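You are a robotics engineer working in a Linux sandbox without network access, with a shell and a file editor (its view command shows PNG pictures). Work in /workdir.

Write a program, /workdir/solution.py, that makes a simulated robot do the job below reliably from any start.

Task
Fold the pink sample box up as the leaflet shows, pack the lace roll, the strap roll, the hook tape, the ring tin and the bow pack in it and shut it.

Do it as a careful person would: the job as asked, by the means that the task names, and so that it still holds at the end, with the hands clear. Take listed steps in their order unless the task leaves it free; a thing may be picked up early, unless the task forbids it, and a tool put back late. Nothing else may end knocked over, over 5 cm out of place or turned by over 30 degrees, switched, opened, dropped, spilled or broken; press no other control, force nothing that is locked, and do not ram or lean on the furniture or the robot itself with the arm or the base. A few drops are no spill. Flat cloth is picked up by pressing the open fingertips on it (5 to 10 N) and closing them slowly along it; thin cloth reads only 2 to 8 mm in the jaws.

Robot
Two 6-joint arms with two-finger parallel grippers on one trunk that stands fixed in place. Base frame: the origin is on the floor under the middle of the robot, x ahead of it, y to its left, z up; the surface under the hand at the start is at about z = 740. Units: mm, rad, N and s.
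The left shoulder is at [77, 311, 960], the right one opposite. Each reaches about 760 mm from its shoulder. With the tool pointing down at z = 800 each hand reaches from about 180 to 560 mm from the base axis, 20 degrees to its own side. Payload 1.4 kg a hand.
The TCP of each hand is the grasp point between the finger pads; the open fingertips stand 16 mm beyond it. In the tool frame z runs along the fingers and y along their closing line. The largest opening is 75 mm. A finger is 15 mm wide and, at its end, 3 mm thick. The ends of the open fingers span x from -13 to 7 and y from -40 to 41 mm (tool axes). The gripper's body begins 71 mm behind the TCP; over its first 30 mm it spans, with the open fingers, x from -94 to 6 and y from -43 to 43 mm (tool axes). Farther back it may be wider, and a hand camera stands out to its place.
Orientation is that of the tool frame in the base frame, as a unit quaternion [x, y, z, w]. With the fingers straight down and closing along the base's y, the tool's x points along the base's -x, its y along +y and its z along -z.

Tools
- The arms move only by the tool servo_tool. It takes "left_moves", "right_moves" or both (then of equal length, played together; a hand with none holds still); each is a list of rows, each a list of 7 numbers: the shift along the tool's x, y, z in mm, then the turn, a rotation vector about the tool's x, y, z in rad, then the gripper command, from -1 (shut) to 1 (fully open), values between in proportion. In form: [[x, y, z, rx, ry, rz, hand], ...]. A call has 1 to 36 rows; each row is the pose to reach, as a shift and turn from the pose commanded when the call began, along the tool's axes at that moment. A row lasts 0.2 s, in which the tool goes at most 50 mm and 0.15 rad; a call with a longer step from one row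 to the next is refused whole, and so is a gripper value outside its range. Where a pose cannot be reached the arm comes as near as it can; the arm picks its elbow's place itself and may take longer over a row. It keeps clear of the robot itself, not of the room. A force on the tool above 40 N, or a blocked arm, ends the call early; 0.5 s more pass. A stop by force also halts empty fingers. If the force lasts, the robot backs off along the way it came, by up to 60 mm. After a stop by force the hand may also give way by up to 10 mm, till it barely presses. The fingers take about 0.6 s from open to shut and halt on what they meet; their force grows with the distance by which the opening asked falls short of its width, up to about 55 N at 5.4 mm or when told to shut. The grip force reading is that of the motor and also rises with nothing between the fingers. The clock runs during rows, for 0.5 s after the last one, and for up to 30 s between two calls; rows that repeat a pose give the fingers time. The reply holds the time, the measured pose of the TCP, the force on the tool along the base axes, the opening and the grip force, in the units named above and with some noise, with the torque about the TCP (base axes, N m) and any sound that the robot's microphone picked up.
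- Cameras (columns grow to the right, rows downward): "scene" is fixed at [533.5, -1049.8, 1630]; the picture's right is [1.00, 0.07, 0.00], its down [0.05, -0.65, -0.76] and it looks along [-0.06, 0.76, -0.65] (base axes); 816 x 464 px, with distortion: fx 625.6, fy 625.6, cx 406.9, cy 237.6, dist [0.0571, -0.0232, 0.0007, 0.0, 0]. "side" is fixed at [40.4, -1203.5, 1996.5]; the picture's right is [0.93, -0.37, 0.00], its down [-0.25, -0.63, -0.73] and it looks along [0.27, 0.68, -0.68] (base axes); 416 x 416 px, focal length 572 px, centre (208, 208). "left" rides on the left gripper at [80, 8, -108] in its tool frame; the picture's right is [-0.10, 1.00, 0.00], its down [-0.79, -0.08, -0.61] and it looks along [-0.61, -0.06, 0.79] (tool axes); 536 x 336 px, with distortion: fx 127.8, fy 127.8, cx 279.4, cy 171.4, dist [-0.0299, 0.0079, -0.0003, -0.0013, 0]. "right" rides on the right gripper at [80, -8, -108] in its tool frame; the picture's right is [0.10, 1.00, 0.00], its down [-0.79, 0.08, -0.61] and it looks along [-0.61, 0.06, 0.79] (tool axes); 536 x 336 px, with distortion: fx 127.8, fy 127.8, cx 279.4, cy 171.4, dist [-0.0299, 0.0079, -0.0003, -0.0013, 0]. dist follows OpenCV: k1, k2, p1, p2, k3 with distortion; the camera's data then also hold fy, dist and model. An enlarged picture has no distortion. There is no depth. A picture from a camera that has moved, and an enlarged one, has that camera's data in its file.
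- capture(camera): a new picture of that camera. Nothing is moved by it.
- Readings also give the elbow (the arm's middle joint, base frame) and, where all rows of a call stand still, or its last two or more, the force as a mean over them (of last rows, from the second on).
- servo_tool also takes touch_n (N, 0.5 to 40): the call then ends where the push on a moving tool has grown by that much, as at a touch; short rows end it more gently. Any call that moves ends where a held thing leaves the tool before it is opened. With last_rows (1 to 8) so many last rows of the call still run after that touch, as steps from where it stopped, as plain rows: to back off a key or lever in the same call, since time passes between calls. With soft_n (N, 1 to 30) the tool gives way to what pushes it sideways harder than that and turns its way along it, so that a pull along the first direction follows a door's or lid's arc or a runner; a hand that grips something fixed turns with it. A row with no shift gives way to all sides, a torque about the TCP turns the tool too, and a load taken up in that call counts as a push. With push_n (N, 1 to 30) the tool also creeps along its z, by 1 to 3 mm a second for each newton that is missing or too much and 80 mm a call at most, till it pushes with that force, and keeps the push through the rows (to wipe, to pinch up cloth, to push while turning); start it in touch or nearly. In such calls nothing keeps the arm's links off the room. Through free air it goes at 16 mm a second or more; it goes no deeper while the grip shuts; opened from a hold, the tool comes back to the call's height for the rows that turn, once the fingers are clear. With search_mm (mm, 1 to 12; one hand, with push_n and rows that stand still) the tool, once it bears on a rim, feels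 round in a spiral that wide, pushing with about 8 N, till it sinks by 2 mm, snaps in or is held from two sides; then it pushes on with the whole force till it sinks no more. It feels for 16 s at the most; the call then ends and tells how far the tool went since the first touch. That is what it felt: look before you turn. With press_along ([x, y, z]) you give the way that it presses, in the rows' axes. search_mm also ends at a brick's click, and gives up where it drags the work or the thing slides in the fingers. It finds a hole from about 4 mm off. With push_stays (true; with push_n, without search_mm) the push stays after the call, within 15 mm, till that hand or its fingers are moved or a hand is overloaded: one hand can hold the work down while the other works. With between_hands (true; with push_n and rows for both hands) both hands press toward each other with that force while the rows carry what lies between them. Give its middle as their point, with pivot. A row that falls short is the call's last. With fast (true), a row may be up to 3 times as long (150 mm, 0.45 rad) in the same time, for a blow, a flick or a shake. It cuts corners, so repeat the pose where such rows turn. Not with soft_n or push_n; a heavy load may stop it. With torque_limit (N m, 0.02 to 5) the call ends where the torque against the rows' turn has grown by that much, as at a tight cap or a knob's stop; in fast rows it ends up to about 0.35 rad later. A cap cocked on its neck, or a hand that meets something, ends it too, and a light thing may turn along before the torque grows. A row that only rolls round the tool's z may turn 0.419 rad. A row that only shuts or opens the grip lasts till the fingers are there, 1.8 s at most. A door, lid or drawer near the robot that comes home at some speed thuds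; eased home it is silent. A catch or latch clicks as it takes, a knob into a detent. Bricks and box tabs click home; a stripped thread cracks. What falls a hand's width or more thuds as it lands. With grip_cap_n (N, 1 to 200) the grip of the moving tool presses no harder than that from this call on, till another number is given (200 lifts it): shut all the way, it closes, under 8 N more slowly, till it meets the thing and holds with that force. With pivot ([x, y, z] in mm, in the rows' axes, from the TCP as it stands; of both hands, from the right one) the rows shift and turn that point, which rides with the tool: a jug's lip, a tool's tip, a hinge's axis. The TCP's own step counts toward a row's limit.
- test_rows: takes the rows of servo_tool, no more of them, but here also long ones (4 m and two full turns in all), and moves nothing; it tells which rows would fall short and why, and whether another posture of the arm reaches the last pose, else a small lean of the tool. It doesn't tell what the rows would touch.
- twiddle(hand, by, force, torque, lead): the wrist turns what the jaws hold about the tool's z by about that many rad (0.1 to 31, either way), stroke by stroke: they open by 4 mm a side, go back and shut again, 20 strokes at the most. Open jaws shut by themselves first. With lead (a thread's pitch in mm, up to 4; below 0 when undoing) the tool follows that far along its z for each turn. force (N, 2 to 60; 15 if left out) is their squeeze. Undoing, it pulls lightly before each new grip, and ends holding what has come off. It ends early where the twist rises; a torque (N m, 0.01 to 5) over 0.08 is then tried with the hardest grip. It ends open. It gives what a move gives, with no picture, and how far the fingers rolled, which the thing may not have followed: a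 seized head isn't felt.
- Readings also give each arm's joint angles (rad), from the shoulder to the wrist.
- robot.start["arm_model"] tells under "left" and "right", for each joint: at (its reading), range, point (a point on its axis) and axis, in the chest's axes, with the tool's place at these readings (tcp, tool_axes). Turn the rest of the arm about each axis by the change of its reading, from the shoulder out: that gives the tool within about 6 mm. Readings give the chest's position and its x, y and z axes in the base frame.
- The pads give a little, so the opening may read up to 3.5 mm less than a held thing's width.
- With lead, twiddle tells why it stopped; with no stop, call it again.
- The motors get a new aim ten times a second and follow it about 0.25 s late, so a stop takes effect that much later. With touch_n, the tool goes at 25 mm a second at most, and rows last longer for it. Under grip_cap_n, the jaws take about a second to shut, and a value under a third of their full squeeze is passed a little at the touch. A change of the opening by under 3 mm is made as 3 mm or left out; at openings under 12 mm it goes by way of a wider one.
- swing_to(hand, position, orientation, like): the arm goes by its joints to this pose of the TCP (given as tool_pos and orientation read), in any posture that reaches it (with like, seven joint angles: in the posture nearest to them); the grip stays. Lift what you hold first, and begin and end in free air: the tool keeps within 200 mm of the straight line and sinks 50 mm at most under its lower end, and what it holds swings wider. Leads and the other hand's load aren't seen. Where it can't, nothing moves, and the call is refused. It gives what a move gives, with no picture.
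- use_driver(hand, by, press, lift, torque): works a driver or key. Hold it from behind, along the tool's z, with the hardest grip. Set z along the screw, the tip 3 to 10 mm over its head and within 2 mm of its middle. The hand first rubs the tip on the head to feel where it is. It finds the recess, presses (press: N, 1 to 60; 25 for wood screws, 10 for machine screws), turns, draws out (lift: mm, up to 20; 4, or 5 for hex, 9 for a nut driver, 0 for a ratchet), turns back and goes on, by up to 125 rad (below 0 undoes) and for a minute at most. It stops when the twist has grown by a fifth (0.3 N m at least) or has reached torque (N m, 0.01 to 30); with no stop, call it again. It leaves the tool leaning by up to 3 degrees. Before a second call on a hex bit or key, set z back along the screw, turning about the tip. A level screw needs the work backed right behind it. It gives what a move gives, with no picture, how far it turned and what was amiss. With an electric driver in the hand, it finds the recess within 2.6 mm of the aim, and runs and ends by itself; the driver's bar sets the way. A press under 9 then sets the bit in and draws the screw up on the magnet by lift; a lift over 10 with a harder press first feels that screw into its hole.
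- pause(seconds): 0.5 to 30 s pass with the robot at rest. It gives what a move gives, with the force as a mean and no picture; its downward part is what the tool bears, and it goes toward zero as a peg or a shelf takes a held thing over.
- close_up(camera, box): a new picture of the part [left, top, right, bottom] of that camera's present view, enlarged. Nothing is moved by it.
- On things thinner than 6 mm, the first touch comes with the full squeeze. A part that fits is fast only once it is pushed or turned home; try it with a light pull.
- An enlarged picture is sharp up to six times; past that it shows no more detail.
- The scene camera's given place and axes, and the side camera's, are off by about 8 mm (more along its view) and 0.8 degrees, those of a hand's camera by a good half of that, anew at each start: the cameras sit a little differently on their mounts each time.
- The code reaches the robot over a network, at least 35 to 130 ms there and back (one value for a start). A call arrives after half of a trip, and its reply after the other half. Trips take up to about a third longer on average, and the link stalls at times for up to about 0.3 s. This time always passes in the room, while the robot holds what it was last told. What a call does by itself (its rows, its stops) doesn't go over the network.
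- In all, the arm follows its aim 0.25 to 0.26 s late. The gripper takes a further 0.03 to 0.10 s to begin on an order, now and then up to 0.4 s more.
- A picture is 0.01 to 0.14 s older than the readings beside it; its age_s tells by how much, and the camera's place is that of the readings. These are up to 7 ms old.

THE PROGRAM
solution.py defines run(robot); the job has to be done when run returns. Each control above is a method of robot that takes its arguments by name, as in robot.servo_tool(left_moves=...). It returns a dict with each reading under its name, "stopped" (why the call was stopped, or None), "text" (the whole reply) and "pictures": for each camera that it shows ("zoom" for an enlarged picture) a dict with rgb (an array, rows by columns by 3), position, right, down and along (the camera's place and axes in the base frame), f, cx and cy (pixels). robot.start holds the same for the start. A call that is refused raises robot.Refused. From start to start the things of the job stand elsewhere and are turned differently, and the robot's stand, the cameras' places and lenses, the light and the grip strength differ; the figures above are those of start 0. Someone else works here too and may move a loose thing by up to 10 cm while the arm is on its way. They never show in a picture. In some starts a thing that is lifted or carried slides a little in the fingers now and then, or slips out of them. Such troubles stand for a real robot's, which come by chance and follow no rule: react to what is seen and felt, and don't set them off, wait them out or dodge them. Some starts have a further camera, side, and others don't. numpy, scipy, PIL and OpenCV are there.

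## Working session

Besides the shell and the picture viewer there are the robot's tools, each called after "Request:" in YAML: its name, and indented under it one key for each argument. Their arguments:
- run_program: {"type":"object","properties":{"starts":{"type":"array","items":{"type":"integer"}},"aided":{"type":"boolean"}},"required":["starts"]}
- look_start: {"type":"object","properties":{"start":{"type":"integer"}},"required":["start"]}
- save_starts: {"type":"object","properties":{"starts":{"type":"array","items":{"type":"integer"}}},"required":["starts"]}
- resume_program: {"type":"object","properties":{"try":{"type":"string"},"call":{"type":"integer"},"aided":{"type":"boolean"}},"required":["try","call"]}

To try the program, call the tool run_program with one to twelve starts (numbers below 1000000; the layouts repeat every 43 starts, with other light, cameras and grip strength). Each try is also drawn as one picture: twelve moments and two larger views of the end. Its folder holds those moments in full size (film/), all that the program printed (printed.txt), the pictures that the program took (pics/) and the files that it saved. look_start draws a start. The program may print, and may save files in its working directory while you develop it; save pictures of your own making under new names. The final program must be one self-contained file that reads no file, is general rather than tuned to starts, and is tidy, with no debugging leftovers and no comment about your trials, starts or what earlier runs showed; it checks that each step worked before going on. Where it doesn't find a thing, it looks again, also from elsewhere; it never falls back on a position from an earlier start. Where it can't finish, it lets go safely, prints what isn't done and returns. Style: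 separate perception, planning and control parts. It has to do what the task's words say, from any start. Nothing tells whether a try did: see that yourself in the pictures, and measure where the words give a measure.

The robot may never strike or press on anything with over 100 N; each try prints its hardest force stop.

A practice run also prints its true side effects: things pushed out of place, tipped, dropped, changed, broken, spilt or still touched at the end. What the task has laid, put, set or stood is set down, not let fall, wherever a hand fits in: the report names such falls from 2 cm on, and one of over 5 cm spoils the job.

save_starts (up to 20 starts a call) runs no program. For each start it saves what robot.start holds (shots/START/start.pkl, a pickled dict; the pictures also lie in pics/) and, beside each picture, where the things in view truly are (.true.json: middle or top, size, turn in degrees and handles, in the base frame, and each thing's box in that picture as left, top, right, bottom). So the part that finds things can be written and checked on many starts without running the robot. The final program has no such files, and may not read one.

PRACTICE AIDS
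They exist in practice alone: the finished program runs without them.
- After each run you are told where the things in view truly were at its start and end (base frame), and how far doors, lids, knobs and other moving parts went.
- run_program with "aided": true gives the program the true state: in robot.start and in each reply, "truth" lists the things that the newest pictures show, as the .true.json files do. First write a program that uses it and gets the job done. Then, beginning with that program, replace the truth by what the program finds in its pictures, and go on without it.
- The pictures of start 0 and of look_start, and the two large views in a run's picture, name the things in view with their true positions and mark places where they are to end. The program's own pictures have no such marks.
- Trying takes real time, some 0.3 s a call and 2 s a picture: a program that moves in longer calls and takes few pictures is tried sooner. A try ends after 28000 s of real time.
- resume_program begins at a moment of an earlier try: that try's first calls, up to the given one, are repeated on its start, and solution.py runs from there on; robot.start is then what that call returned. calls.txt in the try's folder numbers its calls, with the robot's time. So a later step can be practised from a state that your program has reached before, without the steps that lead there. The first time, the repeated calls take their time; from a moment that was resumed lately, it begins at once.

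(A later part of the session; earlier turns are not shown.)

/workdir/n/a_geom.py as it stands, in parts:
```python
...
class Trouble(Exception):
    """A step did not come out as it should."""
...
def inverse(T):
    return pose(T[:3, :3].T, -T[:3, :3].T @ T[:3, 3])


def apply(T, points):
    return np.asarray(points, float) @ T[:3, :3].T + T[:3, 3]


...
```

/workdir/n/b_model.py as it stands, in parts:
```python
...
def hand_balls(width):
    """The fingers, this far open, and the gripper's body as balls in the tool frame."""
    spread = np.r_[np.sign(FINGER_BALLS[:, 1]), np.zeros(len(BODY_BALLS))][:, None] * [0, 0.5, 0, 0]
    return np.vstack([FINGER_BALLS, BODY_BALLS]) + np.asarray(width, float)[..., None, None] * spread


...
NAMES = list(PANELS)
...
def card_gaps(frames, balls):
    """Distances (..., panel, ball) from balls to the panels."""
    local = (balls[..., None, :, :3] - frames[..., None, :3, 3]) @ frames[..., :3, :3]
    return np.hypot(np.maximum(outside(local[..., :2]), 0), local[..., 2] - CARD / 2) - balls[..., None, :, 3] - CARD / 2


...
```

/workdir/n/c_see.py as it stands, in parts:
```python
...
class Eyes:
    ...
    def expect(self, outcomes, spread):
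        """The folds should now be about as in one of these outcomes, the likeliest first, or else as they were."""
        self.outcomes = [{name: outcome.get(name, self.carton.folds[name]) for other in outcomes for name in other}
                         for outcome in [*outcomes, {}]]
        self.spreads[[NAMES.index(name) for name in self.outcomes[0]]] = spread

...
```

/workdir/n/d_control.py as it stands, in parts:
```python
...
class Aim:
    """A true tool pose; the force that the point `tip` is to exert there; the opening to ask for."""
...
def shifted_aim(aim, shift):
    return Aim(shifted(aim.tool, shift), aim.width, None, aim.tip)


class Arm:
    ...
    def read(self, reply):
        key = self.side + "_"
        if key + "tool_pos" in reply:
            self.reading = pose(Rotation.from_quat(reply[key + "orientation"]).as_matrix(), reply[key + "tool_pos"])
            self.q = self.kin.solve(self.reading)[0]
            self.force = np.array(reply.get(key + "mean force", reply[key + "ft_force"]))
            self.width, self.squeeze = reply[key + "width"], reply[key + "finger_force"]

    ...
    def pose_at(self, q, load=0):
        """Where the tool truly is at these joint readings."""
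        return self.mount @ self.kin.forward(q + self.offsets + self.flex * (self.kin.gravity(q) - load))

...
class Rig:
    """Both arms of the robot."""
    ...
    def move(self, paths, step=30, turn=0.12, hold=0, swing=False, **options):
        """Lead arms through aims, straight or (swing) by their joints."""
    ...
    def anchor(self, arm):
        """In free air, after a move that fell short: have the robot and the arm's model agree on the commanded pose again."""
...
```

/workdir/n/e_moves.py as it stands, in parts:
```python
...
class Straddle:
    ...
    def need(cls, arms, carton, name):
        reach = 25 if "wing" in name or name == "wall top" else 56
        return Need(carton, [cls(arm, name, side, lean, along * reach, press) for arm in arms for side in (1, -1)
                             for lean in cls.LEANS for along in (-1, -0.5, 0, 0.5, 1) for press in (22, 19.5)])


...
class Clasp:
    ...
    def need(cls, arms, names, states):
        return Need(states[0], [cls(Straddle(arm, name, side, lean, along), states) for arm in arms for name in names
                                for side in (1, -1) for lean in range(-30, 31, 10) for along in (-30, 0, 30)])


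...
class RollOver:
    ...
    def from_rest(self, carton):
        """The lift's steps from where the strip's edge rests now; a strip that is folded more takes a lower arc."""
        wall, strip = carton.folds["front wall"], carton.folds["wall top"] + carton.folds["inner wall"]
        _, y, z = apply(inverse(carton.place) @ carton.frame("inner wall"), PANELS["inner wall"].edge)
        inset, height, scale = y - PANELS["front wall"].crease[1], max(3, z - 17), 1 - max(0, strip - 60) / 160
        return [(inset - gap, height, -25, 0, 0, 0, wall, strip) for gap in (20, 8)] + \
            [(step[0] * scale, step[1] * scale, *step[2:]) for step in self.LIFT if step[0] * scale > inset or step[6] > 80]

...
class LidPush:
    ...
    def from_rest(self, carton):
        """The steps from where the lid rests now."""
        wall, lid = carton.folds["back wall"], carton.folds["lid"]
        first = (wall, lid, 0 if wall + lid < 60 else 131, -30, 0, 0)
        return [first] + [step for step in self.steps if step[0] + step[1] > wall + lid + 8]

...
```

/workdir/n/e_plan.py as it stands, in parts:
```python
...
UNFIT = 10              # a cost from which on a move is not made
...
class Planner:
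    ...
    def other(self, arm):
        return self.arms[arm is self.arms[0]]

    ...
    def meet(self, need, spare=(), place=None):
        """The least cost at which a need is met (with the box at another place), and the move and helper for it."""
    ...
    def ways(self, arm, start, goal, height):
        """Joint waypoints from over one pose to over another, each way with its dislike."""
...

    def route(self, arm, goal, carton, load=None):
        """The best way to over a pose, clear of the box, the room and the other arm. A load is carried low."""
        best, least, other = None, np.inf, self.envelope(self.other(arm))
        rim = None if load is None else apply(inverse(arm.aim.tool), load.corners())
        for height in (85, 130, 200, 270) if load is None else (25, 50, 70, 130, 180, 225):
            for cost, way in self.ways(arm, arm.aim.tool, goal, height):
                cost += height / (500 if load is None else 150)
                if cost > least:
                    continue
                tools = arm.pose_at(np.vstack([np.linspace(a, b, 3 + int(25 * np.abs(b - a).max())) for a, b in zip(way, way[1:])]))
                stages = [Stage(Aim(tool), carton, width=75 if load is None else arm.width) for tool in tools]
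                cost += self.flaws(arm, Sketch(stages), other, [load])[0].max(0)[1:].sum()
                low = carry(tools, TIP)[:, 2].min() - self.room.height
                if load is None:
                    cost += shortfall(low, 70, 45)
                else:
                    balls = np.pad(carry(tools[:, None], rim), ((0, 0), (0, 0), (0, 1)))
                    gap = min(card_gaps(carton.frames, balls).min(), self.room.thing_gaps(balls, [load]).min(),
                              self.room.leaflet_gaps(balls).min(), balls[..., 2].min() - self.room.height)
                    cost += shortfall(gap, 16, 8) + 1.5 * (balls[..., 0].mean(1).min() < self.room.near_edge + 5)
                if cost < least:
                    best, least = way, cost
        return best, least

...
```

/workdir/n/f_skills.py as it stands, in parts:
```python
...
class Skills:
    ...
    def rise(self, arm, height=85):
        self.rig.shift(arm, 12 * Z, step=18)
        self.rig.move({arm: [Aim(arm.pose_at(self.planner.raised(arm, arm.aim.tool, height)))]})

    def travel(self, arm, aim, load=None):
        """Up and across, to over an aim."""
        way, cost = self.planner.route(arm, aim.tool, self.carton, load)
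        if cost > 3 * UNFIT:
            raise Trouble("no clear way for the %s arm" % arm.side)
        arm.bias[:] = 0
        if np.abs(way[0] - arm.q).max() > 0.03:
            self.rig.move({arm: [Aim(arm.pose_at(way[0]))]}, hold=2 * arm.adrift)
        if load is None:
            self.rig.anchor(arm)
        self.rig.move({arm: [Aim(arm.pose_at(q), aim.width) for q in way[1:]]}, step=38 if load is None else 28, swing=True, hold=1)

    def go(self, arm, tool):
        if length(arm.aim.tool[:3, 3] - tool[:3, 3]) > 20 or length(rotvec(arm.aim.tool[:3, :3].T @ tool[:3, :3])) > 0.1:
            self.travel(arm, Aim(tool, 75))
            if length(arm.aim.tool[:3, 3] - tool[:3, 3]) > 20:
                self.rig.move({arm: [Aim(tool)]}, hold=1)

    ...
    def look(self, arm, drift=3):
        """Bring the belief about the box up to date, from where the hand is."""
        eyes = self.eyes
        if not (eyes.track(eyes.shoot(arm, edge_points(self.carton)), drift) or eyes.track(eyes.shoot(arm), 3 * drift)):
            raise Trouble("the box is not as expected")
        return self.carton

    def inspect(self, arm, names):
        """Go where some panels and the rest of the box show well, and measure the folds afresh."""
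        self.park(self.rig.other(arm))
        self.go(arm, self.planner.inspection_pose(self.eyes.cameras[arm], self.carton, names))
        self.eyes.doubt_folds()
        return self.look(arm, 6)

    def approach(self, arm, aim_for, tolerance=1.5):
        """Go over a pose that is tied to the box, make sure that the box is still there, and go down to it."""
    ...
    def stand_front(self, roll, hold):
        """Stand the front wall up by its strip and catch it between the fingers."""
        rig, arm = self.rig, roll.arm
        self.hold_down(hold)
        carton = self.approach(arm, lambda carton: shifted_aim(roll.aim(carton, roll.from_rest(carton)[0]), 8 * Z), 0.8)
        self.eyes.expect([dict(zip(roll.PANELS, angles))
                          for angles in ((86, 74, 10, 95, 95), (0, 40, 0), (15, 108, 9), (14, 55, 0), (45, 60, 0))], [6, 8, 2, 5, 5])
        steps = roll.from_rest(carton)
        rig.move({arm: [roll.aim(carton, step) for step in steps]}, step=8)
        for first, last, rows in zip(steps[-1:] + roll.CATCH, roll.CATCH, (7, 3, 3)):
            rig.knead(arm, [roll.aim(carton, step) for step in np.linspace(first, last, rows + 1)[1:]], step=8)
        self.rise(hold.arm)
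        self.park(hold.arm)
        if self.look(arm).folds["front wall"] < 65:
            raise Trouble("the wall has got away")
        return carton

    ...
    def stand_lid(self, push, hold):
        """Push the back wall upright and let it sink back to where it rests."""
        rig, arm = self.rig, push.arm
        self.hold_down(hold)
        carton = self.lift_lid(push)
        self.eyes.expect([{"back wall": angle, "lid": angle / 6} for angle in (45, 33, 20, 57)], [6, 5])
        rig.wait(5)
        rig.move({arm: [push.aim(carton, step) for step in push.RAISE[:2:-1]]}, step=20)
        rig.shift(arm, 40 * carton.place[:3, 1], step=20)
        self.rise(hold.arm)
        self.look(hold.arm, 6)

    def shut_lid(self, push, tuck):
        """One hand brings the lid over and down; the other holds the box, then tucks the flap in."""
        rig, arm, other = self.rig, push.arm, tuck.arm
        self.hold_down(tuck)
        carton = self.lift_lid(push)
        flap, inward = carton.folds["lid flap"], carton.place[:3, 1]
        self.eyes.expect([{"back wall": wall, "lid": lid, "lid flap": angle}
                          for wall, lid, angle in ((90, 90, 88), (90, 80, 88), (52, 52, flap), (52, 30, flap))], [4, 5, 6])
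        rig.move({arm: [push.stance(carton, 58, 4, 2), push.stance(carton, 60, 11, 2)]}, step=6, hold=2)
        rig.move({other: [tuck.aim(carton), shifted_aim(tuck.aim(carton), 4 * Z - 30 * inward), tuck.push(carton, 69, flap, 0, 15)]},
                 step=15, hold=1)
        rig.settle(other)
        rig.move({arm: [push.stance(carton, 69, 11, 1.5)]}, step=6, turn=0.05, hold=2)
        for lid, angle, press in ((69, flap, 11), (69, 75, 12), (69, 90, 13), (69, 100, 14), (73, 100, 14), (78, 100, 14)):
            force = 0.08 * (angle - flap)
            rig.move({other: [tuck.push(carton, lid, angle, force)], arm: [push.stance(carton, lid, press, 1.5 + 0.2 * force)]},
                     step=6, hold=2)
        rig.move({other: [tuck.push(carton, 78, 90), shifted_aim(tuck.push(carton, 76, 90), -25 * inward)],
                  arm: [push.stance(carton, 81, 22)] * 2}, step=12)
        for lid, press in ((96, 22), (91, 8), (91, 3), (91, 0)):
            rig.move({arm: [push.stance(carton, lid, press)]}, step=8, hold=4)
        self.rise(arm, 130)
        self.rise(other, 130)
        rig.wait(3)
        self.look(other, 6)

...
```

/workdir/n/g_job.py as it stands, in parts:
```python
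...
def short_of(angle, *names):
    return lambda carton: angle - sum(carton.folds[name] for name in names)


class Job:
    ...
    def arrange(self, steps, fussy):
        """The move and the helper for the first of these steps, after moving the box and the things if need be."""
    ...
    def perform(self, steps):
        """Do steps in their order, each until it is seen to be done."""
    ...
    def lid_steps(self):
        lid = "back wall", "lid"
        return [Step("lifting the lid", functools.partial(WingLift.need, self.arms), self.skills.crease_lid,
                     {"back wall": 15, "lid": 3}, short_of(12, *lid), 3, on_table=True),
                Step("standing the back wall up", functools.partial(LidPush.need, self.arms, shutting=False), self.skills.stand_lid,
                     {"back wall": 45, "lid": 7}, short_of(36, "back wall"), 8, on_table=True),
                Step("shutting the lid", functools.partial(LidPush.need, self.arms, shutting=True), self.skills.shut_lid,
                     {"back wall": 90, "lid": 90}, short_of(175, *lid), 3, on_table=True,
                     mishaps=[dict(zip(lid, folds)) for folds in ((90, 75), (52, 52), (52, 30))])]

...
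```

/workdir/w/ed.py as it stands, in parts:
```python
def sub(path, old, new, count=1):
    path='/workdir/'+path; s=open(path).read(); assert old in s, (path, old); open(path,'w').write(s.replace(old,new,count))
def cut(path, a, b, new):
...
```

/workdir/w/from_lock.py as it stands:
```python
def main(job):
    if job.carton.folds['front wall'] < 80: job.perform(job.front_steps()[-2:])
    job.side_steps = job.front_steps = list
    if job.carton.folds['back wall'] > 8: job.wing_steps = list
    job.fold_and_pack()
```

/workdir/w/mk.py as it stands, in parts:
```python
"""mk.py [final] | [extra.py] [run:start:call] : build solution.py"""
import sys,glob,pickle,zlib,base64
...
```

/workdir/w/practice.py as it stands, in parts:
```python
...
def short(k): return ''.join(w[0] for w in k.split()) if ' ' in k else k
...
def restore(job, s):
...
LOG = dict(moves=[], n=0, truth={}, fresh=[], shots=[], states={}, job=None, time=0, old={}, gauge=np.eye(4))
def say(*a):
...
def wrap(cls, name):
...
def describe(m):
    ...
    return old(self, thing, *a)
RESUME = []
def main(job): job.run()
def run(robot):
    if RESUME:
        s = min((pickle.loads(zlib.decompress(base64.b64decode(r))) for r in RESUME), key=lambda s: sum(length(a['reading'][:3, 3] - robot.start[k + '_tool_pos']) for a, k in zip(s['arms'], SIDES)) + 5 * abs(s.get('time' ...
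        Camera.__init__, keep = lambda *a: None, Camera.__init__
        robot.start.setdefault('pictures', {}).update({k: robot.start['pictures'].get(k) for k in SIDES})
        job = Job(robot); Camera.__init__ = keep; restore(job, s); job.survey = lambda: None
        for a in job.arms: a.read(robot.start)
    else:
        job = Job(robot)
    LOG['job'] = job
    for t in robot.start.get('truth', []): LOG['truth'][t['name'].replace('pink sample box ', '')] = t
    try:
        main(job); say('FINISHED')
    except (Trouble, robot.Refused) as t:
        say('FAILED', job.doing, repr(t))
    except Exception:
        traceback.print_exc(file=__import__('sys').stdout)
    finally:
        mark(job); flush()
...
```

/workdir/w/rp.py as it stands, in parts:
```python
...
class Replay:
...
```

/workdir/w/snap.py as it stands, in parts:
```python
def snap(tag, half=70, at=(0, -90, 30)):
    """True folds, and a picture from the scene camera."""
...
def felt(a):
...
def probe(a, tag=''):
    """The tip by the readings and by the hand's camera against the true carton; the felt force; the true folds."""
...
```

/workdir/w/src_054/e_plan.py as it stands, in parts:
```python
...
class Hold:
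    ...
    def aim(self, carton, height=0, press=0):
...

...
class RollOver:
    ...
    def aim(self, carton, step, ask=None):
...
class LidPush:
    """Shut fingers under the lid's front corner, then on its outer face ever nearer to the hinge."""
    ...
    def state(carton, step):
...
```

View /workdir/runs/071_start8/film.png

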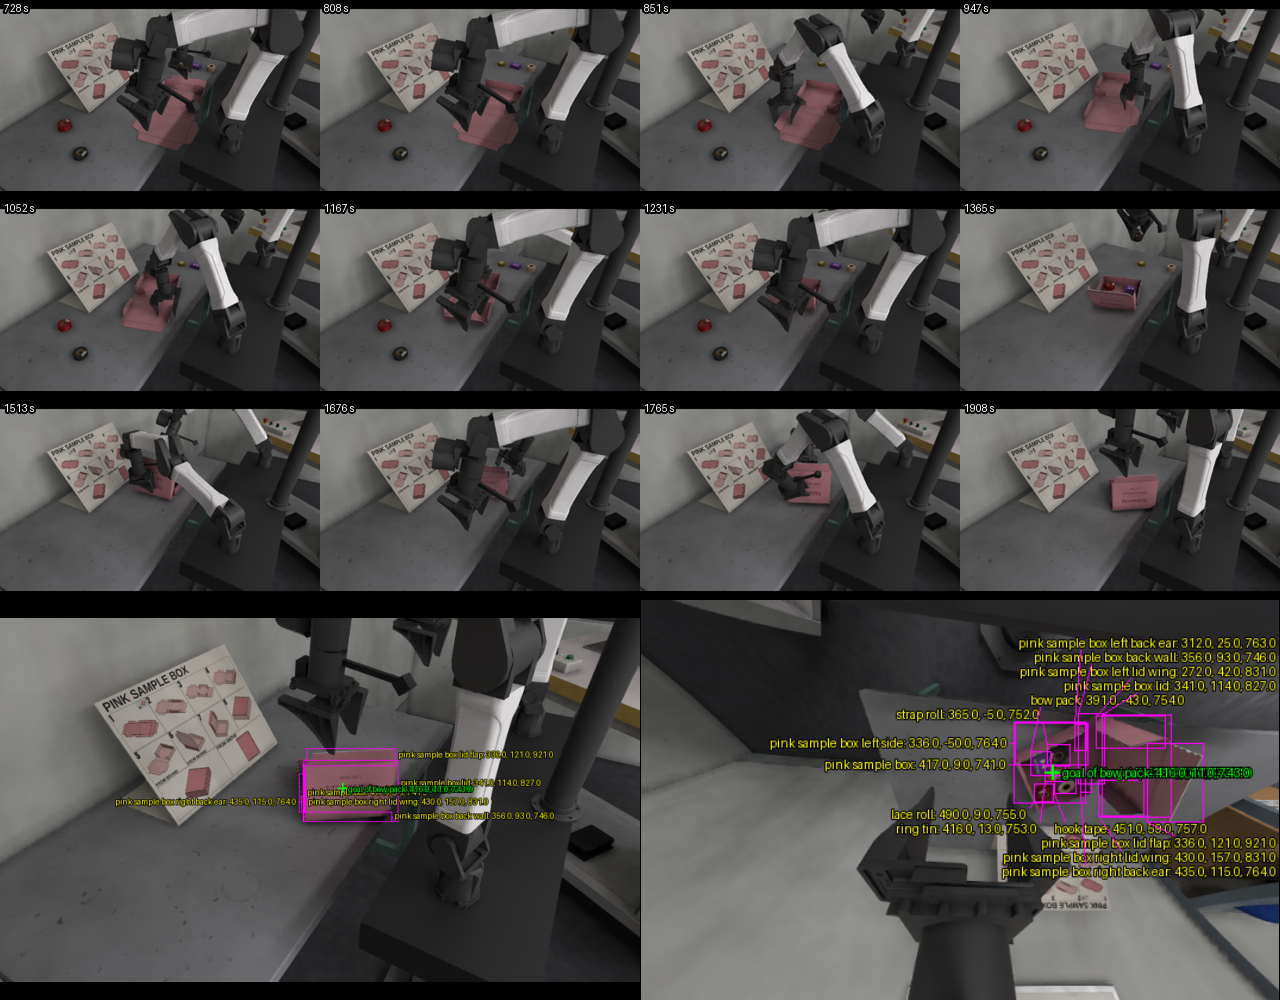

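```bash
cd /workdir; cat w/snap.py w/z3.py; ls src; grep -n "def " src/*.py | grep -i "lid\|tuck"
```

```text
def snap(tag, half=70, at=(0, -90, 30)):
    """True folds, and a picture from the scene camera."""
    rig = LOG['job'].rig
    cam = LOG.setdefault('scene', None) or rig.call('capture', camera='scene')['pictures']['scene']; LOG['scene'] = cam
    c = apply(LOG['job'].carton.place, at) - np.array(cam['position'])
    u = cam['cx'] + cam['f'] * (c @ np.array(cam['right'])) / (c @ np.array(cam['along'])); v = cam['cy'] + cam['f'] * (c @ np.array(cam['down'])) / (c @ np.array(cam['along']))
    r = rig.call('close_up', camera='scene', box=[int(u - half), int(v - half * 0.6), int(u + half), int(v + half * 0.6)])
    t = true_carton(); P = inverse(t.place); out = []
    for a in LOG.get('watch', []):
        out += [a.side[0], apply(P @ a.true(), a.aim.tip).round() + [0, 82, 0], 'aim', (apply(P @ a.aim.tool, a.aim.tip).round() + [0, 82, 0])[1:], 'w%.0f/%.0f' % (a.width, a.squeeze)]
    old = LOG.setdefault('snapped', {}); now = {k: round(t.folds[k]) for k in NAMES}; now['box'] = (*t.place[:2, 3].round().astype(int).tolist(), round(yaw_of(t.place) / DEG))
    say(tag, *out, ' '.join('%s=%s' % (short(k), v) for k, v in now.items() if old.get(k, 0) != v)); old.update(now)
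def felt(a):
    T, points, axes = a.kin.chain(a.q); J = np.cross(axes, carry(T, a.aim.tip) - points) / 1000
    tau = (a.wanted - a.q) * STIFFNESS; w = np.array([1, 1, 1, 2, 2, 2.0])
    return np.linalg.lstsq(J * w[:, None], tau * w, rcond=None)[0]
def probe(a, tag=''):
    """The tip by the readings and by the hand's camera against the true carton; the felt force; the true folds."""
    e = LOG['job'].eyes; v = e.shoot(a, edge_points(e.carton)); t = true_carton(); P = inverse(t.place)
    f = Fit(v.without(e.room.things), t, np.r_[[2 * DEG] * 3, [8] * 3, [0.3] * len(NAMES)], v.tool[:3, 3]).refine()
    show = lambda p: (p + [0, 81.6, 0])[1:].round().astype(int)
    old = LOG.setdefault('snapped', {}); now = {k: round(t.folds[k]) for k in NAMES}; now['box'] = (*t.place[:2, 3].round().astype(int).tolist(), round(yaw_of(t.place) / DEG))
    say(tag, 'aim', show(apply(P @ a.aim.tool, a.aim.tip)), 'read', show(apply(P @ a.true(), a.aim.tip)), 'cam', show(apply(inverse(f.carton.place) @ v.tool, a.aim.tip)), 'F', (P[:3, :3] @ felt(a))[1:],
        'w%.0f/%.0f' % (a.width, a.squeeze), ' '.join('%s=%s' % (short(k), v) for k, v in now.items() if old.get(k, 0) != v)); old.update(now)

@wrap(Rig, 'knead')
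def _(old, self, arm, aims, **k):
    old(self, arm, aims, **k); probe(arm)
def main(job):
    job.eyes.carton = job.carton.folded({'wall top': job.carton.folds['wall top'] + job.carton.folds['inner wall'], 'inner wall': 0})
    job.skills.lock_front(*job.arrange(job.front_steps()[-1:], 0))
a_geom.py
b_model.py
d_control.py
e_plan.py
f_job.py
t_truth.py
src/e_plan.py:349:    def stance(self, carton, lid, press, brace=0):
src/e_plan.py:385:    def push(self, carton, lid, flap, force=0, away=0):
src/f_job.py:142:    def slide(self, place):
src/f_job.py:279:    def crease_lid(self):
src/f_job.py:301:    def stand_lid(self):
src/f_job.py:321:    def shut_lid(self):
```

```bash
cd /workdir; sed -n 279,365p src/f_job.py; sed -n 318,348p src/e_plan.py; cat > /tmp/t.py <<'EOF'
exec(open('/workdir/w/rp.py').read())
LOG['offline']=True
R=Replay(71,8); restore(R.job,R.log['states'][670]); job=R.job; c=job.carton
cost,push,hold=job.planner.meet(LidPush.need(job.arms,c,False)); print(cost,describe(push),describe(hold))
a=hold.aim(c,0,True); b=hand_balls(hold.width); balls=np.c_[apply(a.tool,b[:,:3]),b[:,3]]
print(apply(inverse(c.place),a.tool[:3,3]), inverse(c.place)[:3,:3]@a.tool[:3,:3])
for s in push.RAISE:
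    g=card_gaps(push.state(c,s).frames,balls); print(s[:2],{short(n):round(g[i].min()) for i,n in enumerate(NAMES) if g[i].min()<25})
EOF
OMP_NUM_THREADS=1 python3 /tmp/t.py
```

```text
    def crease_lid(self):
        """Lift the lid by its flap so far that it stays off the table."""
        rig, arm = self.rig, self.nearer_arm(Y)
        spots = [(x, y) for x in (-30, 0, 30) for y in (10, 40)]
        _, lift, hold = self.pair(WingLift.options(arm), Hold.options(rig.other(arm), spots, 12, (-20, 0, 20)), "lid")
        self.park(arm)
        self.hold_down(hold)
        carton = self.eyes.look()
        self.travel(arm, shifted_aim(lift.aim(carton, 0, 30), Z * 45))
        rig.settle(arm, 1.5)
        rig.move({arm: [lift.aim(carton, 0)]}, step=15, hold=1)
        rig.grip(arm, 0, hold=3, grip_cap_n=10)
        self.eyes.look("grip", arm)
        rig.move({arm: [lift.aim(carton, angle) for angle in np.linspace(0, lift.TOP, 7)]}, step=18, hold=5)
        self.eyes.look("lifted", arm)
        rig.move({arm: [lift.aim(carton, angle) for angle in np.linspace(lift.TOP, 18, 5)]}, step=22)
        rig.grip(arm, 25, hold=2)
        rig.move({arm: [shifted_aim(arm.aim, -35 * arm.aim.tool[:3, 2])]}, step=20)
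        self.let_up(hold)
        self.rise(hold.arm)
        self.eyes.look("done", arm)

    def stand_lid(self):
        """Push the back wall upright and let it sink back to where it rests."""
        rig, arm = self.rig, self.nearer_arm(Y)
        spots = [(x, y) for x in (-20, 0, 20) for y in (-20, 0)]
        _, push, hold = self.pair(LidPush.options(arm, LidPush.RAISE), Hold.options(rig.other(arm), spots, 16, (-25, 0, 25)), "back wall")
        self.park(arm)
        self.hold_down(hold)
        carton = self.eyes.look()
        steps = push.from_rest(carton)
        self.travel(arm, shifted_aim(push.aim(carton, steps[0]), carton.place[:3, 1] * 25))
        for step in steps:
            rig.move({arm: [push.aim(carton, step)]}, step=14)
            self.eyes.look("push", arm)
        rig.wait(10)
        rig.move({arm: [push.aim(carton, step) for step in push.RAISE[:2:-1]]}, step=20)
        rig.move({arm: [shifted_aim(arm.aim, carton.place[:3, 1] * 40)]}, step=20)
        self.let_up(hold)
        self.rise(hold.arm)
        self.eyes.look("done", arm)

    def shut_lid(self):
        rig, arm = self.rig, self.nearer_arm(Y)
        other = rig.other(arm)
        _, push, tuck = self.pair(LidPush.options(arm, LidPush.RAISE + LidPush.SHUT), Tuck.options(other), "lid")
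        self.park(arm)
        self.hold_down(tuck)
        carton = self.eyes.look()
        steps = push.from_rest(carton)
        self.travel(arm, shifted_aim(push.aim(carton, steps[0]), carton.place[:3, 1] * 25))
        rig.move({arm: [push.aim(carton, step) for step in steps]}, step=14)
        self.eyes.look("push", arm)
        rig.move({arm: [push.stance(carton, 58, 4, 2), push.stance(carton, 60, 11, 2)]}, step=6, hold=1)
        self.eyes.look("stance", arm)
        flap = carton.folds["lid flap"]
        rig.move({other: [tuck.aim(carton), shifted_aim(tuck.aim(carton), np.array([0, 0, 4]) - 30 * carton.place[:3, 1]), tuck.push(carton, 69, flap, 0, 15)]}, step=15, hold=1)
        rig.settle(other)
        self.eyes.look("stance", arm)
        rig.move({arm: [push.stance(carton, 69, 11, 1.5)]}, step=6, turn=0.05, hold=1)
        self.eyes.look("stance", arm)
        for lid, f, press in ((69, flap, 11), (69, 75, 12), (69, 90, 13), (69, 100, 14), (73, 100, 14), (78, 100, 14)):
            force = 0.07 * (f - flap)
            rig.move({other: [tuck.push(carton, lid, f, force)], arm: [push.stance(carton, lid, press, 1.5 + 0.2 * force)]}, step=6, hold=1)
            self.eyes.look("tuck", other, "side")
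        rig.move({other: [tuck.push(carton, 78, 90, 0), shifted_aim(tuck.push(carton, 76, 90), -25 * carton.place[:3, 1])], arm: [push.stance(carton, 81, 22)] * 2}, step=12)
        self.eyes.look("left", other, "side")
        rig.move({arm: [push.stance(carton, 96, 22)]}, step=8, hold=3)
        self.eyes.look("press", other, "side")
        for f in (8, 3, 0):
            rig.move({arm: [push.stance(carton, 91, f)]}, step=8, hold=3)
            self.eyes.look("ease", other, "side")
        rig.move({arm: [shifted_aim(arm.aim, 50 * Z)]}, step=15)
        self.eyes.look("off", other)
        self.park(arm)
        self.park(other)
        return [WingLift(arm, name, side, lean, follow) for name in ("right lid wing", "left lid wing") for side in (1, -1)
                for lean in (-20, -10, 0, 10, 20) for follow in (0.2, 0.5, 0.8)]


class LidPush:
    """Shut fingers under the lid's front corner, then on its outer face ever nearer to the hinge."""

    # back wall's fold, lid's fold, the tip's distance from the hinge (0: under the corner), tilt, push, extra push down
    RAISE = [(10, 2, 0, -30, 0.3, 0), (23, 6, 0, -30, 0.8, 0), (35, 8, 0, -30, 1, 0), (48, 11, 131, -30, 1.3, 0),
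             (65, 12, 122, -30, 1.5, 0.3), (80, 12, 92, -30, 2, 1), (90, 13, 62, -30, 3, 1.5), (90, 22, 48, -28, 4, 1.5)]
    SHUT = [(90, 40, 48, -30, 3.5, 1), (90, 54, 49, -32, 3, 0)]

    def __init__(self, arm, side, lean, along, steps):
        self.arm, self.grip, self.steps = arm, Straddle(arm, "back wall", side, lean, along, 22), steps
        self.width = 36 if steps[-1] in self.SHUT else 0
        self.dislike = abs(lean) / 60 + abs(along) / 100

    @staticmethod
    def state(carton, step):
        return carton.folded({"back wall": step[0], "lid": step[1]})

    def aim(self, carton, step):
        distance, tilt, push, down = step[2:]
        T, out = self.state(carton, step).frames()["lid"], carton.place[:3, 1]
        lid = PANELS["lid"]
        point = apply(T, [self.grip.along, lid.crease[1] + (distance or lid.depth), 0])
        if not distance:
            point = point + 22 * (out * sind(tilt) - Z * cosd(tilt))
        axes = self.grip.axes(out, tilt)
        return aim_tip(axes, point, self.width, push * T[:3, 2] - down * Z, [0, -(self.width / 2 + 3) * self.grip.side, 16])

1.7349635774775631 LidPush(l name=back wall side=1 lean=0 along=0) Hold(r lean=0 spot=(20, -20) turn=150 tilt=-25)
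[ 17.9 -23.5  18.6] [[-0.9  0.5  0.2]
 [ 0.5  0.8  0.4]
 [ 0.   0.4 -0.9]]
(10, 2) {'base': 0, 'fw': 18, 'wt': 13, 'iw': 13, 'rfe': 18}
(23, 6) {'base': 0, 'fw': 18, 'wt': 13, 'iw': 13, 'rfe': 18}
(35, 8) {'base': 0, 'fw': 18, 'wt': 13, 'iw': 13, 'rfe': 18}
(48, 11) {'base': 0, 'fw': 18, 'wt': 13, 'iw': 13, 'rfe': 18}
(65, 12) {'base': 0, 'fw': 18, 'wt': 13, 'iw': 13, 'rfe': 18}
(80, 12) {'base': 0, 'fw': 18, 'wt': 13, 'iw': 13, 'rfe': 18}
(90, 13) {'base': 0, 'fw': 18, 'wt': 13, 'iw': 13, 'rfe': 18, 'llw': 25}
(90, 22) {'base': 0, 'fw': 18, 'wt': 13, 'iw': 13, 'rfe': 18, 'llw': 11}
```

```bash
cd /workdir; cat > w/z4.py <<'EOF'
def lift_lid(self, push):
    arm, steps = push.arm, push.from_rest(self.carton)
    carton = self.approach(arm, lambda carton: shifted_aim(push.aim(carton, steps[0]), 25 * carton.place[:3, 1]), 3)
    LOG['watch'] = [arm]
    for step in steps:
        self.rig.move({arm: [push.aim(carton, step)]}, step=14)
        snap(str(step[:2]), 90, (0, 100, 60)); probe(self.rig.other(arm), '    holder'); say('     F', (inverse(carton.place)[:3, :3] @ felt(arm)))
    return carton
Skills.lift_lid = lift_lid
def main(job):
    job.perform(job.lid_steps()[1:2][:1]) if 0 else job.skills.stand_lid(*job.arrange(job.lid_steps()[1:2], 0))
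    snap('end', 90, (0, 100, 60))
EOF
python3 w/mk.py w/snap.py w/z4.py 71:8:670
```

```text
(no output)
```

Request:
resume_program:
  try: "071_start8"
  call: 670
  aided: true

```text
start 8: the program ran to its end; ended at 1234 s after 41 calls; force stops 0; side effects: trim box flap is still touched; picture: runs/072_start8/film.png
truly, at the start (base frame, mm): pink sample box middle [437.0, 170.0, 741.0], turned 17.0 degrees; lace roll middle [688.0, 434.0, 752.0], turned 0.0 degrees; pink sample box inside top [436.0, 172.0, 743.0], turned 17.0 degrees; strap roll middle [524.0, 506.0, 749.0], turned -83.0 degrees; hook tape middle [338.0, -212.0, 754.0], turned -118.0 degrees; ring tin middle [365.0, -137.0, 750.0], turned -81.0 degrees; bow pack middle [412.0, -317.0, 751.0], turned -5.0 degrees; pink sample box left back ear middle [288.0, 232.0, 741.0], turned to 0.0 degrees (shut 90.0, open 0.0); pink sample box left side middle [318.0, 133.0, 741.0], turned to 0.0 degrees (shut 90.0, open 0.0); pink sample box back wall middle [406.0, 270.0, 741.0], turned to -0.0 degrees (shut 90.0, open 0.0); pink sample box left front ear middle [350.0, 31.0, 741.0], turned to -0.0 degrees (shut 90.0, open 0.0); pink sample box left lid wing middle [266.0, 333.0, 741.0], turned to 0.0 degrees (shut 90.0, open 0.0); pink sample box lid middle [376.0, 364.0, 741.0], turned to -0.0 degrees (shut 90.0, open 0.0); pink sample box front wall middle [468.0, 71.0, 741.0], turned to -0.0 degrees (shut 90.0, open 0.0); pink sample box right back ear middle [524.0, 306.0, 741.0], turned to 0.0 degrees (shut 90.0, open 0.0); pink sample box wall top middle [476.0, 46.0, 741.0], turned to -0.0 degrees (shut 90.0, open 0.0)
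truly, at the end (base frame, mm): pink sample box middle [506.0, -34.0, 742.0], turned 18.0 degrees; lace roll middle [688.0, 434.0, 752.0], turned 0.0 degrees; pink sample box inside top [505.0, -33.0, 744.0], turned 18.0 degrees; strap roll middle [524.0, 506.0, 749.0], turned -83.0 degrees; hook tape middle [323.0, -333.0, 754.0], turned -138.0 degrees; ring tin middle [502.0, -303.0, 750.0], turned -121.0 degrees; bow pack middle [412.0, -317.0, 751.0], turned -5.0 degrees; pink sample box lid flap middle [436.0, 182.0, 885.0], turned to 6.0 degrees (shut 90.0, open 0.0); pink sample box wall top middle [530.0, -109.0, 788.0], turned to 85.8 degrees (shut 90.0, open 0.0); pink sample box inner wall middle [529.0, -105.0, 766.0], turned to 93.2 degrees (shut 90.0, open 0.0); pink sample box front wall middle [531.0, -112.0, 766.0], turned to 89.3 degrees (shut 90.0, open 0.0); pink sample box lid middle [453.0, 130.0, 808.0], turned to 45.9 degrees (shut 90.0, open 0.0); pink sample box right side middle [603.0, -3.0, 765.0], turned to 88.9 degrees (shut 90.0, open 0.0); pink sample box left front ear middle [460.0, -131.0, 766.0], turned to 89.6 degrees (shut 90.0, open 0.0); pink sample box right back ear middle [556.0, 61.0, 764.0], turned to 97.6 degrees (shut 90.0, open 0.0); pink sample box left side middle [409.0, -66.0, 765.0], turned to 88.9 degrees (shut 90.0, open 0.0)
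truly, parts that move: pink sample box left back ear turns from 90 (shut) to 0 (open) degrees: 0 at the start, 0 to 86.4 on the way, 86.4 at the end; pink sample box left side turns from 90 (shut) to 0 (open) degrees: 0 at the start, 0 to 88.9 on the way, 88.9 at the end; pink sample box back wall turns from 90 (shut) to 0 (open) degrees: -0 at the start, -0 to 45.6 on the way, 15.4 at the end; pink sample box left front ear turns from 90 (shut) to 0 (open) degrees: -0 at the start, -0 to 89.6 on the way, 89.6 at the end; pink sample box left lid wing turns from 90 (shut) to 0 (open) degrees: 0 at the start, 0 to 88.1 on the way, 88 at the end; pink sample box lid turns from 90 (shut) to 0 (open) degrees: -0 at the start, -5 to 127.5 on the way, 45.9 at the end; pink sample box front wall turns from 90 (shut) to 0 (open) degrees: -0 at the start, -0 to 89.4 on the way, 89.3 at the end; pink sample box right back ear turns from 90 (shut) to 0 (open) degrees: 0 at the start, 0 to 164 on the way, 97.6 at the end
711/1232s FINISHED
```

```bash
cd /workdir; cat runs/072_start8/log.txt | cut -c1-200; ls runs/072_start8/pics | tr '\n' ' '; cat w/mont.py
```

```text
670/0s == state: finding the blank and the things
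670/0s >> stand_lid LidPush(l name=back wall side=1 lean=0 along=0) Hold(r lean=0 spot=(20, -20) turn=150 tilt=-25) cost 1.7
673/1195s  see r  0.95/94/0.00 (497 -23 17) fw=88 wt=86 iw=98 bw=15 lf=66 rs=88 rfe=90 rbe=86 rlw=88 ls=89 lfe=92 lbe=87 llw=88 | err [1.7 1.5 0.6] -0.8 wt:+4 iw:+2 lfe:+3 0.0s
678/1204s  see l  0.97/121/0.00 (496 -25 18)  | err [ 0.8 -0.9 -0.3] -0.7 wt:+2 iw:+4 lfe:+3 0.1s
681/1207s NOTE ['taken']
682/1207s (np.float64(15.303259086557054), np.float64(-0.6566793434586649)) l [  2. 362.  25.] aim [343.  32.] w3/14 fw=89 wt=84 iw=95 bw=15 lid=-5 lf=64 rs=89 rfe=90 rbe=86 ls=89 lfe=90 lbe=86 llw=88
683/1207s     holder aim [62  3] read [61  7] cam [63 -1] F [ -0.6 -18.2] w0/0 
683/1207s      F [ 0.  -5.  -0.5]
685/1209s (23, 6) l [  0. 355.  67.] aim [331.  73.] w3/12 wt=85 iw=94 lid=-2 lf=53 box=(498, -29, 19)
686/1209s     holder aim [67  3] read [62  7] cam [62  4] F [  0.2 -18.5] w0/0 
686/1209s      F [ 0.2 -6.7 -1.2]
688/1211s (35, 8) l [ -1. 340. 106.] aim [311. 112.] w3/13 wt=86 iw=93 lid=3 lf=41 box=(501, -34, 19)
689/1211s     holder aim [72  3] read [64  7] cam [59  5] F [  0.7 -18.4] w0/0 
689/1211s      F [ 0.3 -8.6 -2.7]
691/1213s (48, 11) l [ -2. 306. 150.] aim [278. 147.] w3/11 lid=12 lf=23 box=(504, -41, 19)
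692/1213s     holder aim [80  3] read [68  7] cam [60  4] F [  1.6 -18.6] w0/0 
692/1213s      F [ 0.7 -9.7 -6. ]
694/1215s (65, 12) l [ -2. 227. 173.] aim [227. 161.] w3/8 lid=73 lf=-24
695/1215s     holder aim [80  3] read [68  7] cam [61  2] F [  1.6 -18.6] w0/0 lf=-25
695/1215s      F [ 0.6 -3.  -4. ]
697/1216s (80, 12) l [ -2. 178. 161.] aim [186. 138.] w3/8 lid=102 lf=-46 rbe=108
698/1216s     holder aim [80  3] read [68  7] cam [56  1] F [  1.6 -18.6] w0/0 
698/1216s      F [ 1.1 -4.  -6.7]
700/1218s (90, 13) l [  1. 137. 140.] aim [167. 107.] w3/10 lid=122 lf=-69 rbe=157
701/1218s     holder aim [80  3] read [68  7] cam [66  3] F [  1.6 -18.6] w0/0 
701/1218s      F [ 0.9  0.7 -6.2]
703/1219s (90, 22) l [  1. 123. 130.] aim [163.  91.] w3/11 lid=128 lf=-76 rbe=164
704/1219s     holder aim [80  3] read [68  7] cam [65 10] F [  1.6 -18.5] w0/0 
704/1219s      F [ 0.9  1.7 -6.8]
710/1232s  see r  0.74/71/0.02 (500 -32 18) bw=32 lid=11 rbe=92 rlw=91 | err [ 0.3 -1.1  0.8] 0.1 iw:+5 lid:-35 lf:+59 rs:-2 rbe:-6 lfe:+3 0.5s
711/1232s end l [  0. 305. 143.] aim [309. 147.] w3/8 lid=46 lf=6 rbe=98 box=(500, -32, 19)
711/1232s FINISHED
711/1232s == state: finding the blank and the things
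730_zoom.json 730_zoom.png 733_zoom.json 733_zoom.png 738_zoom.json 738_zoom.png 741_scene.json 741_scene.png 742_zoom.json 742_zoom.png 743_zoom.json 743_zoom.png 745_zoom.json 745_zoom.png 746_zoom.json 746_zoom.png 748_zoom.json 748_zoom.png 749_zoom.json 749_zoom.png 751_zoom.json 751_zoom.png 752_zoom.json 752_zoom.png 754_zoom.json 754_zoom.png 755_zoom.json 755_zoom.png 757_zoom.json 757_zoom.png 758_zoom.json 758_zoom.png 760_zoom.json 760_zoom.png 761_zoom.json 761_zoom.png 763_zoom.json 763_zoom.png 764_zoom.json 764_zoom.png 770_zoom.json 770_zoom.png 771_zoom.json 771_zoom.png import cv2, numpy as np, sys
def mont(files, cols, out, scale=1.0, labels=None):
    ims=[cv2.imread(f) if isinstance(f,str) else f for f in files]
    ims=[cv2.resize(i,None,fx=scale,fy=scale,interpolation=cv2.INTER_AREA) if scale!=1 else i.copy() for i in ims]
    h=max(i.shape[0] for i in ims); w=max(i.shape[1] for i in ims)
    rows=(len(ims)+cols-1)//cols
    M=np.zeros((rows*h,cols*w,3),np.uint8)
    for k,i in enumerate(ims):
        if labels: cv2.putText(i,str(labels[k]),(4,16),cv2.FONT_HERSHEY_SIMPLEX,0.55,(0,255,255),1,cv2.LINE_AA)
        M[(k//cols)*h:(k//cols)*h+i.shape[0],(k%cols)*w:(k%cols)*w+i.shape[1]]=i
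    cv2.imwrite(out,M)
if __name__=='__main__':
    mont(sys.argv[4:],int(sys.argv[2]),sys.argv[1],float(sys.argv[3]),[f.split('/')[-1] for f in sys.argv[4:]])
```

```bash
cd /workdir; sed -n 670,682p runs/072_start8/calls.txt; python3 w/mont.py w/m.png 3 0.8 runs/072_start8/pics/{738,742,743,748,749,754}_zoom.png
```

```text
670 1188.7 s close_up
671 1192.1 s servo_tool
672 1195.9 s servo_tool
673 1196.0 s close_up
674 1197.7 s servo_tool
675 1198.9 s servo_tool
676 1201.9 s servo_tool
677 1204.3 s servo_tool
678 1204.4 s close_up
679 1206.8 s servo_tool
680 1207.8 s servo_tool
681 1207.8 s capture
682 1208.0 s close_up
```

View /workdir/w/m.png

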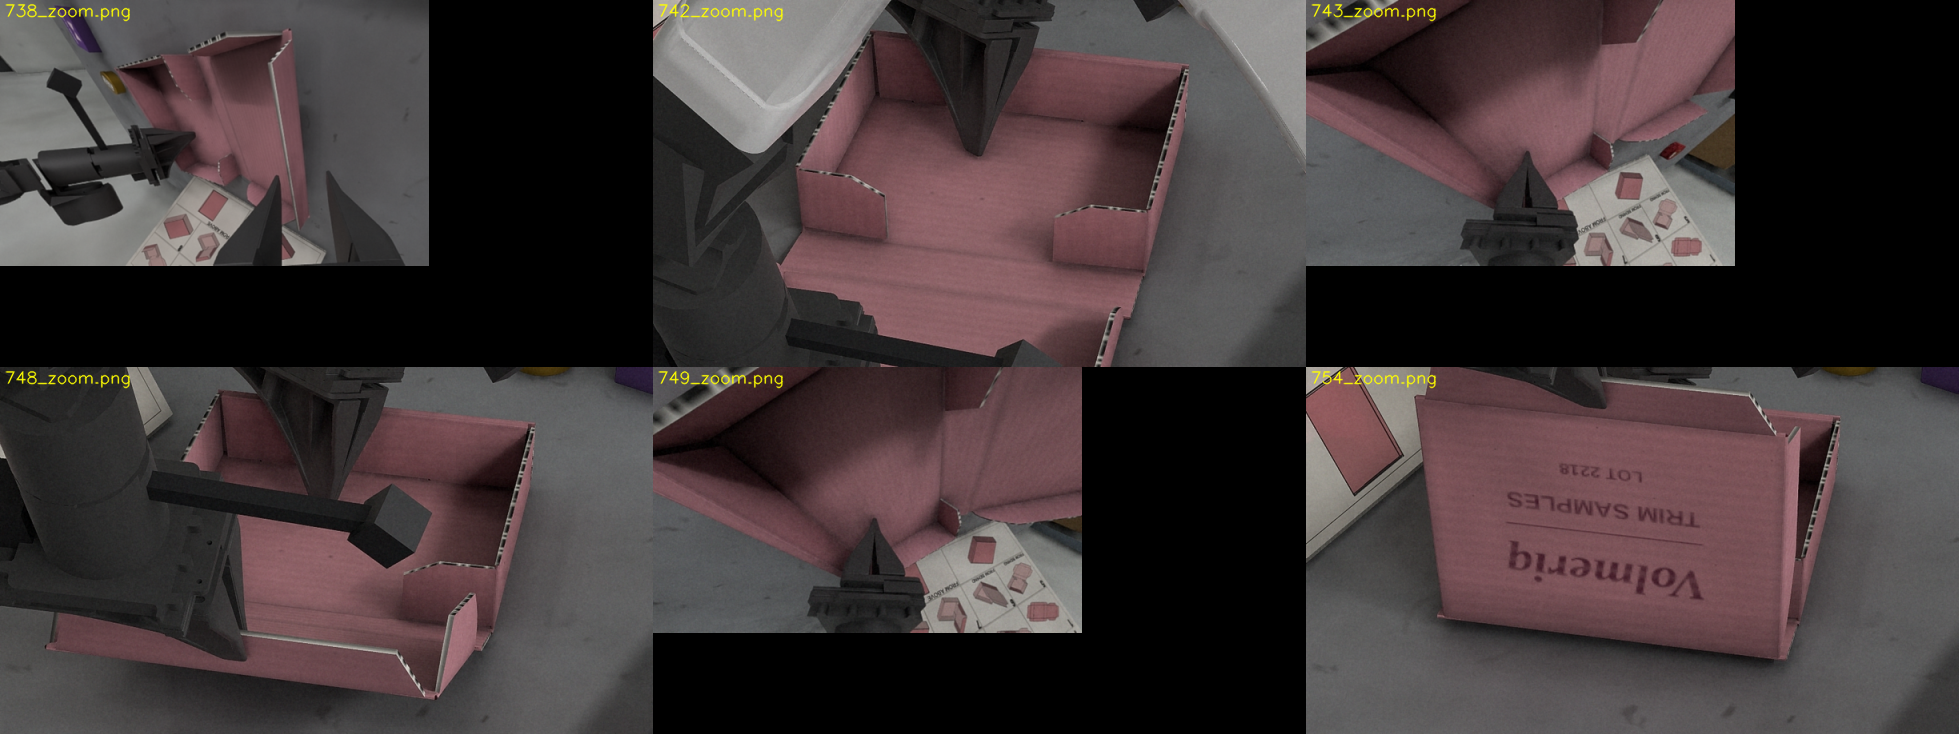

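```bash
cd /workdir; cat > /tmp/e1.py <<'EOF'
import sys; sys.path.insert(0,'/workdir/w')
from ed import *
cut('n/f_skills.py','    def travel(self','    def go(self','''    def travel(self, arm, aim, load=None):
        """Up and across, to over an aim. An empty hand takes the aim's opening first."""
        rig = self.rig
        way, cost = self.planner.route(arm, aim, self.carton, load)
        if cost > 3 * UNFIT:
            raise Trouble("no clear way for the %s arm" % arm.side)
        arm.bias[:] = 0
        if np.abs(way[0] - arm.q).max() > 0.03:
            rig.move({arm: [Aim(arm.pose_at(way[0]))]}, hold=2 * arm.adrift)
        if load is None:
            rig.anchor(arm)
            across = [Aim(None, aim.width)] * 2 + [Aim(arm.pose_at(q)) for q in way[1:]]
            rig.move({arm: across}, step=38, swing=True, hold=1, grip_cap_n=200)
        else:
            rig.move({arm: [Aim(arm.pose_at(q)) for q in way[1:]]}, step=28, swing=True, hold=1)

''')
sub('n/e_plan.py','''    def route(self, arm, goal, carton, load=None):
        """The best way to over a pose, clear''','''    def route(self, arm, aim, carton, load=None):
        """The best way to over an aim, clear''')
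sub('n/e_plan.py','self.ways(arm, arm.aim.tool, goal, height)','self.ways(arm, arm.aim.tool, aim.tool, height)')
sub('n/e_plan.py','width=75 if load is None else arm.width) for tool in tools]','width=aim.width if load is None else arm.width) for tool in tools]')
sub('n/f_skills.py','shifted_aim(push.aim(carton, steps[0]), 25 * carton.place[:3, 1]), 3)','shifted_aim(push.aim(carton, steps[0]), 38 * carton.place[:3, 1]), 3)')
sub('n/f_skills.py','''        rig.move({arm: [roll.aim(carton, step) for step in steps]}, step=8)
''','''        rig.move({arm: [roll.aim(carton, step) for step in steps]}, step=8, grip_cap_n=20)
''')
sub('n/f_skills.py','''        self.eyes.expect([{"back wall": angle, "lid": angle / 6} for angle in (45, 33, 20, 57)], [6, 5])
''','''        self.eyes.expect(LidPush.RESTS, [6, 8])
''')
sub('n/f_skills.py','''        self.rise(hold.arm)
        self.look(hold.arm, 6)

    def shut_lid''','''        self.rise(hold.arm)
        self.inspect(hold.arm, ["back wall"])

    def shut_lid''')
sub('n/e_moves.py','''    SHUT = [(90, 40, 48, -30, 3.5, 1), (90, 54, 49, -32, 3, 0)]
''','''    SHUT = [(90, 40, 48, -30, 3.5, 1), (90, 54, 49, -32, 3, 0)]
    RESTS = [{"back wall": wall, "lid": lid} for wall in (45, 58, 30, 15) for lid in (8, 30, 52, 72)]
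''')
sub('n/f_skills.py','''        self.eyes.expect([{"back wall": wall, "lid": lid, "lid flap": angle}
                          for wall, lid, angle in ((90, 90, 88), (90, 80, 88), (52, 52, flap), (52, 30, flap))], [4, 5, 6])
''','''        self.eyes.expect([{"back wall": 90, "lid": lid, "lid flap": 88} for lid in (90, 80)] + LidPush.RESTS, [4, 5, 6])
''')
sub('n/g_job.py','''short_of(36, "back wall"), 8, on_table=True),''','''short_of(36, "back wall"), 8, on_table=True, mishaps=LidPush.RESTS),''')
sub('n/g_job.py','''mishaps=[dict(zip(lid, folds)) for folds in ((90, 75), (52, 52), (52, 30))])]''','''mishaps=[{"back wall": 90, "lid": 75}] + LidPush.RESTS)]''')
EOF
python3 /tmp/e1.py; grep -n "travel(" n/*.py | cut -c1-160
cat > w/z5.py <<'EOF'
@wrap(Skills, 'shut_lid')
def _(old, self, push, tuck):
    LOG['watch'] = [push.arm, tuck.arm]; move = Rig.move
    def spy(rig, paths, **k):
        move(rig, paths, **k)
        if any(a.aim.force.any() for a in rig.arms): snap('   ', 90, (0, 0, 60))
    Rig.move = spy
    try: old(self, push, tuck)
    finally: Rig.move = move
    snap('end', 90, (0, 0, 60)); raise SystemExit
EOF
python3 w/mk.py w/snap.py w/from_lock.py 71:8:670
```

```text
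n/f_skills.py:27:    def travel(self, arm, aim, load=None):
n/f_skills.py:45:            self.travel(arm, Aim(tool, 75))
n/f_skills.py:69:        self.travel(arm, aim_for(before))
n/f_skills.py:366:        self.travel(arm, pick.aim(ask=pick.width))
n/f_skills.py:377:            self.travel(arm, put.aim(), thing)
n/f_skills.py:386:                self.travel(arm, pick.aim(place=origin), thing)
```

```bash
cd /workdir; sed -i 's/raise SystemExit/raise Stop/' w/z5.py; sed -i 's/^    except Exception:$/    except Stop: say("FINISHED", "stop")\n    except Exception:/; s/^RESUME = \[\]/class Stop(Exception): pass\nRESUME = []/' w/practice.py; python3 w/mk.py w/snap.py w/from_lock.py w/z5.py 71:8:670; python3 -c "
import ast;ast.parse(open('solution.py').read())"; tail -n 22 w/mocks/13.txt | cut -c1-160
```

```text
576/1151s >> crease_lid WingLift(r name=left lid wing side=-1 lean=-20 along=20.0 follow=0.2) Hold(l lean=0 spot=(30, 10) turn=60 tilt=0) cost 0.9
596/1190s == state: standing the back wall up
596/1190s >> stand_lid LidPush(r name=back wall side=-1 lean=-8 along=0) Hold(l lean=0 spot=(-20, -20) turn=30 tilt=25) cost 2.1
614/1231s == state: bow pack(2.6,)
614/1231s == state: lace roll(2.6,)
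614/1231s >> transfer Grasp(l lean=0 turn=0) Grasp(l lean=0 turn=20) cost 0.0 [530. 325.] -> [425.  37.] [55. 35.]
634/1263s == state: strap roll(2.6,)
634/1263s >> transfer Grasp(l lean=0 turn=0) Grasp(l lean=0 turn=300) cost 0.2 [476. 478.] -> [458.  94.] [ 55. -31.]
652/1293s == state: hook tape(2.6,)
652/1293s >> transfer Grasp(r lean=-24 turn=60) Grasp(r lean=-24 turn=20) cost 0.6 [ 400. -465.] -> [520. -18.] [-55.  35.]
672/1336s == state: ring tin(2.6,)
672/1336s >> transfer Grasp(r lean=-24 turn=60) Grasp(r lean=-24 turn=20) cost 0.6 [ 310. -465.] -> [489.  38.] [0. 2.]
692/1375s == state: bow pack(3.2,)
692/1375s == state: bow pack(4.5,)
692/1375s == state: bow pack(8,)
Traceback (most recent call last):
  File "/workdir/w/mock.py", line 48, in <module>
    try: job.fold_and_pack()
         ~~~~~~~~~~~~~~~~~^^
  File "sol", line 2543, in fold_and_pack
  File "sol", line 2532, in pack_all
Trouble: the hands cannot get it into the box
```

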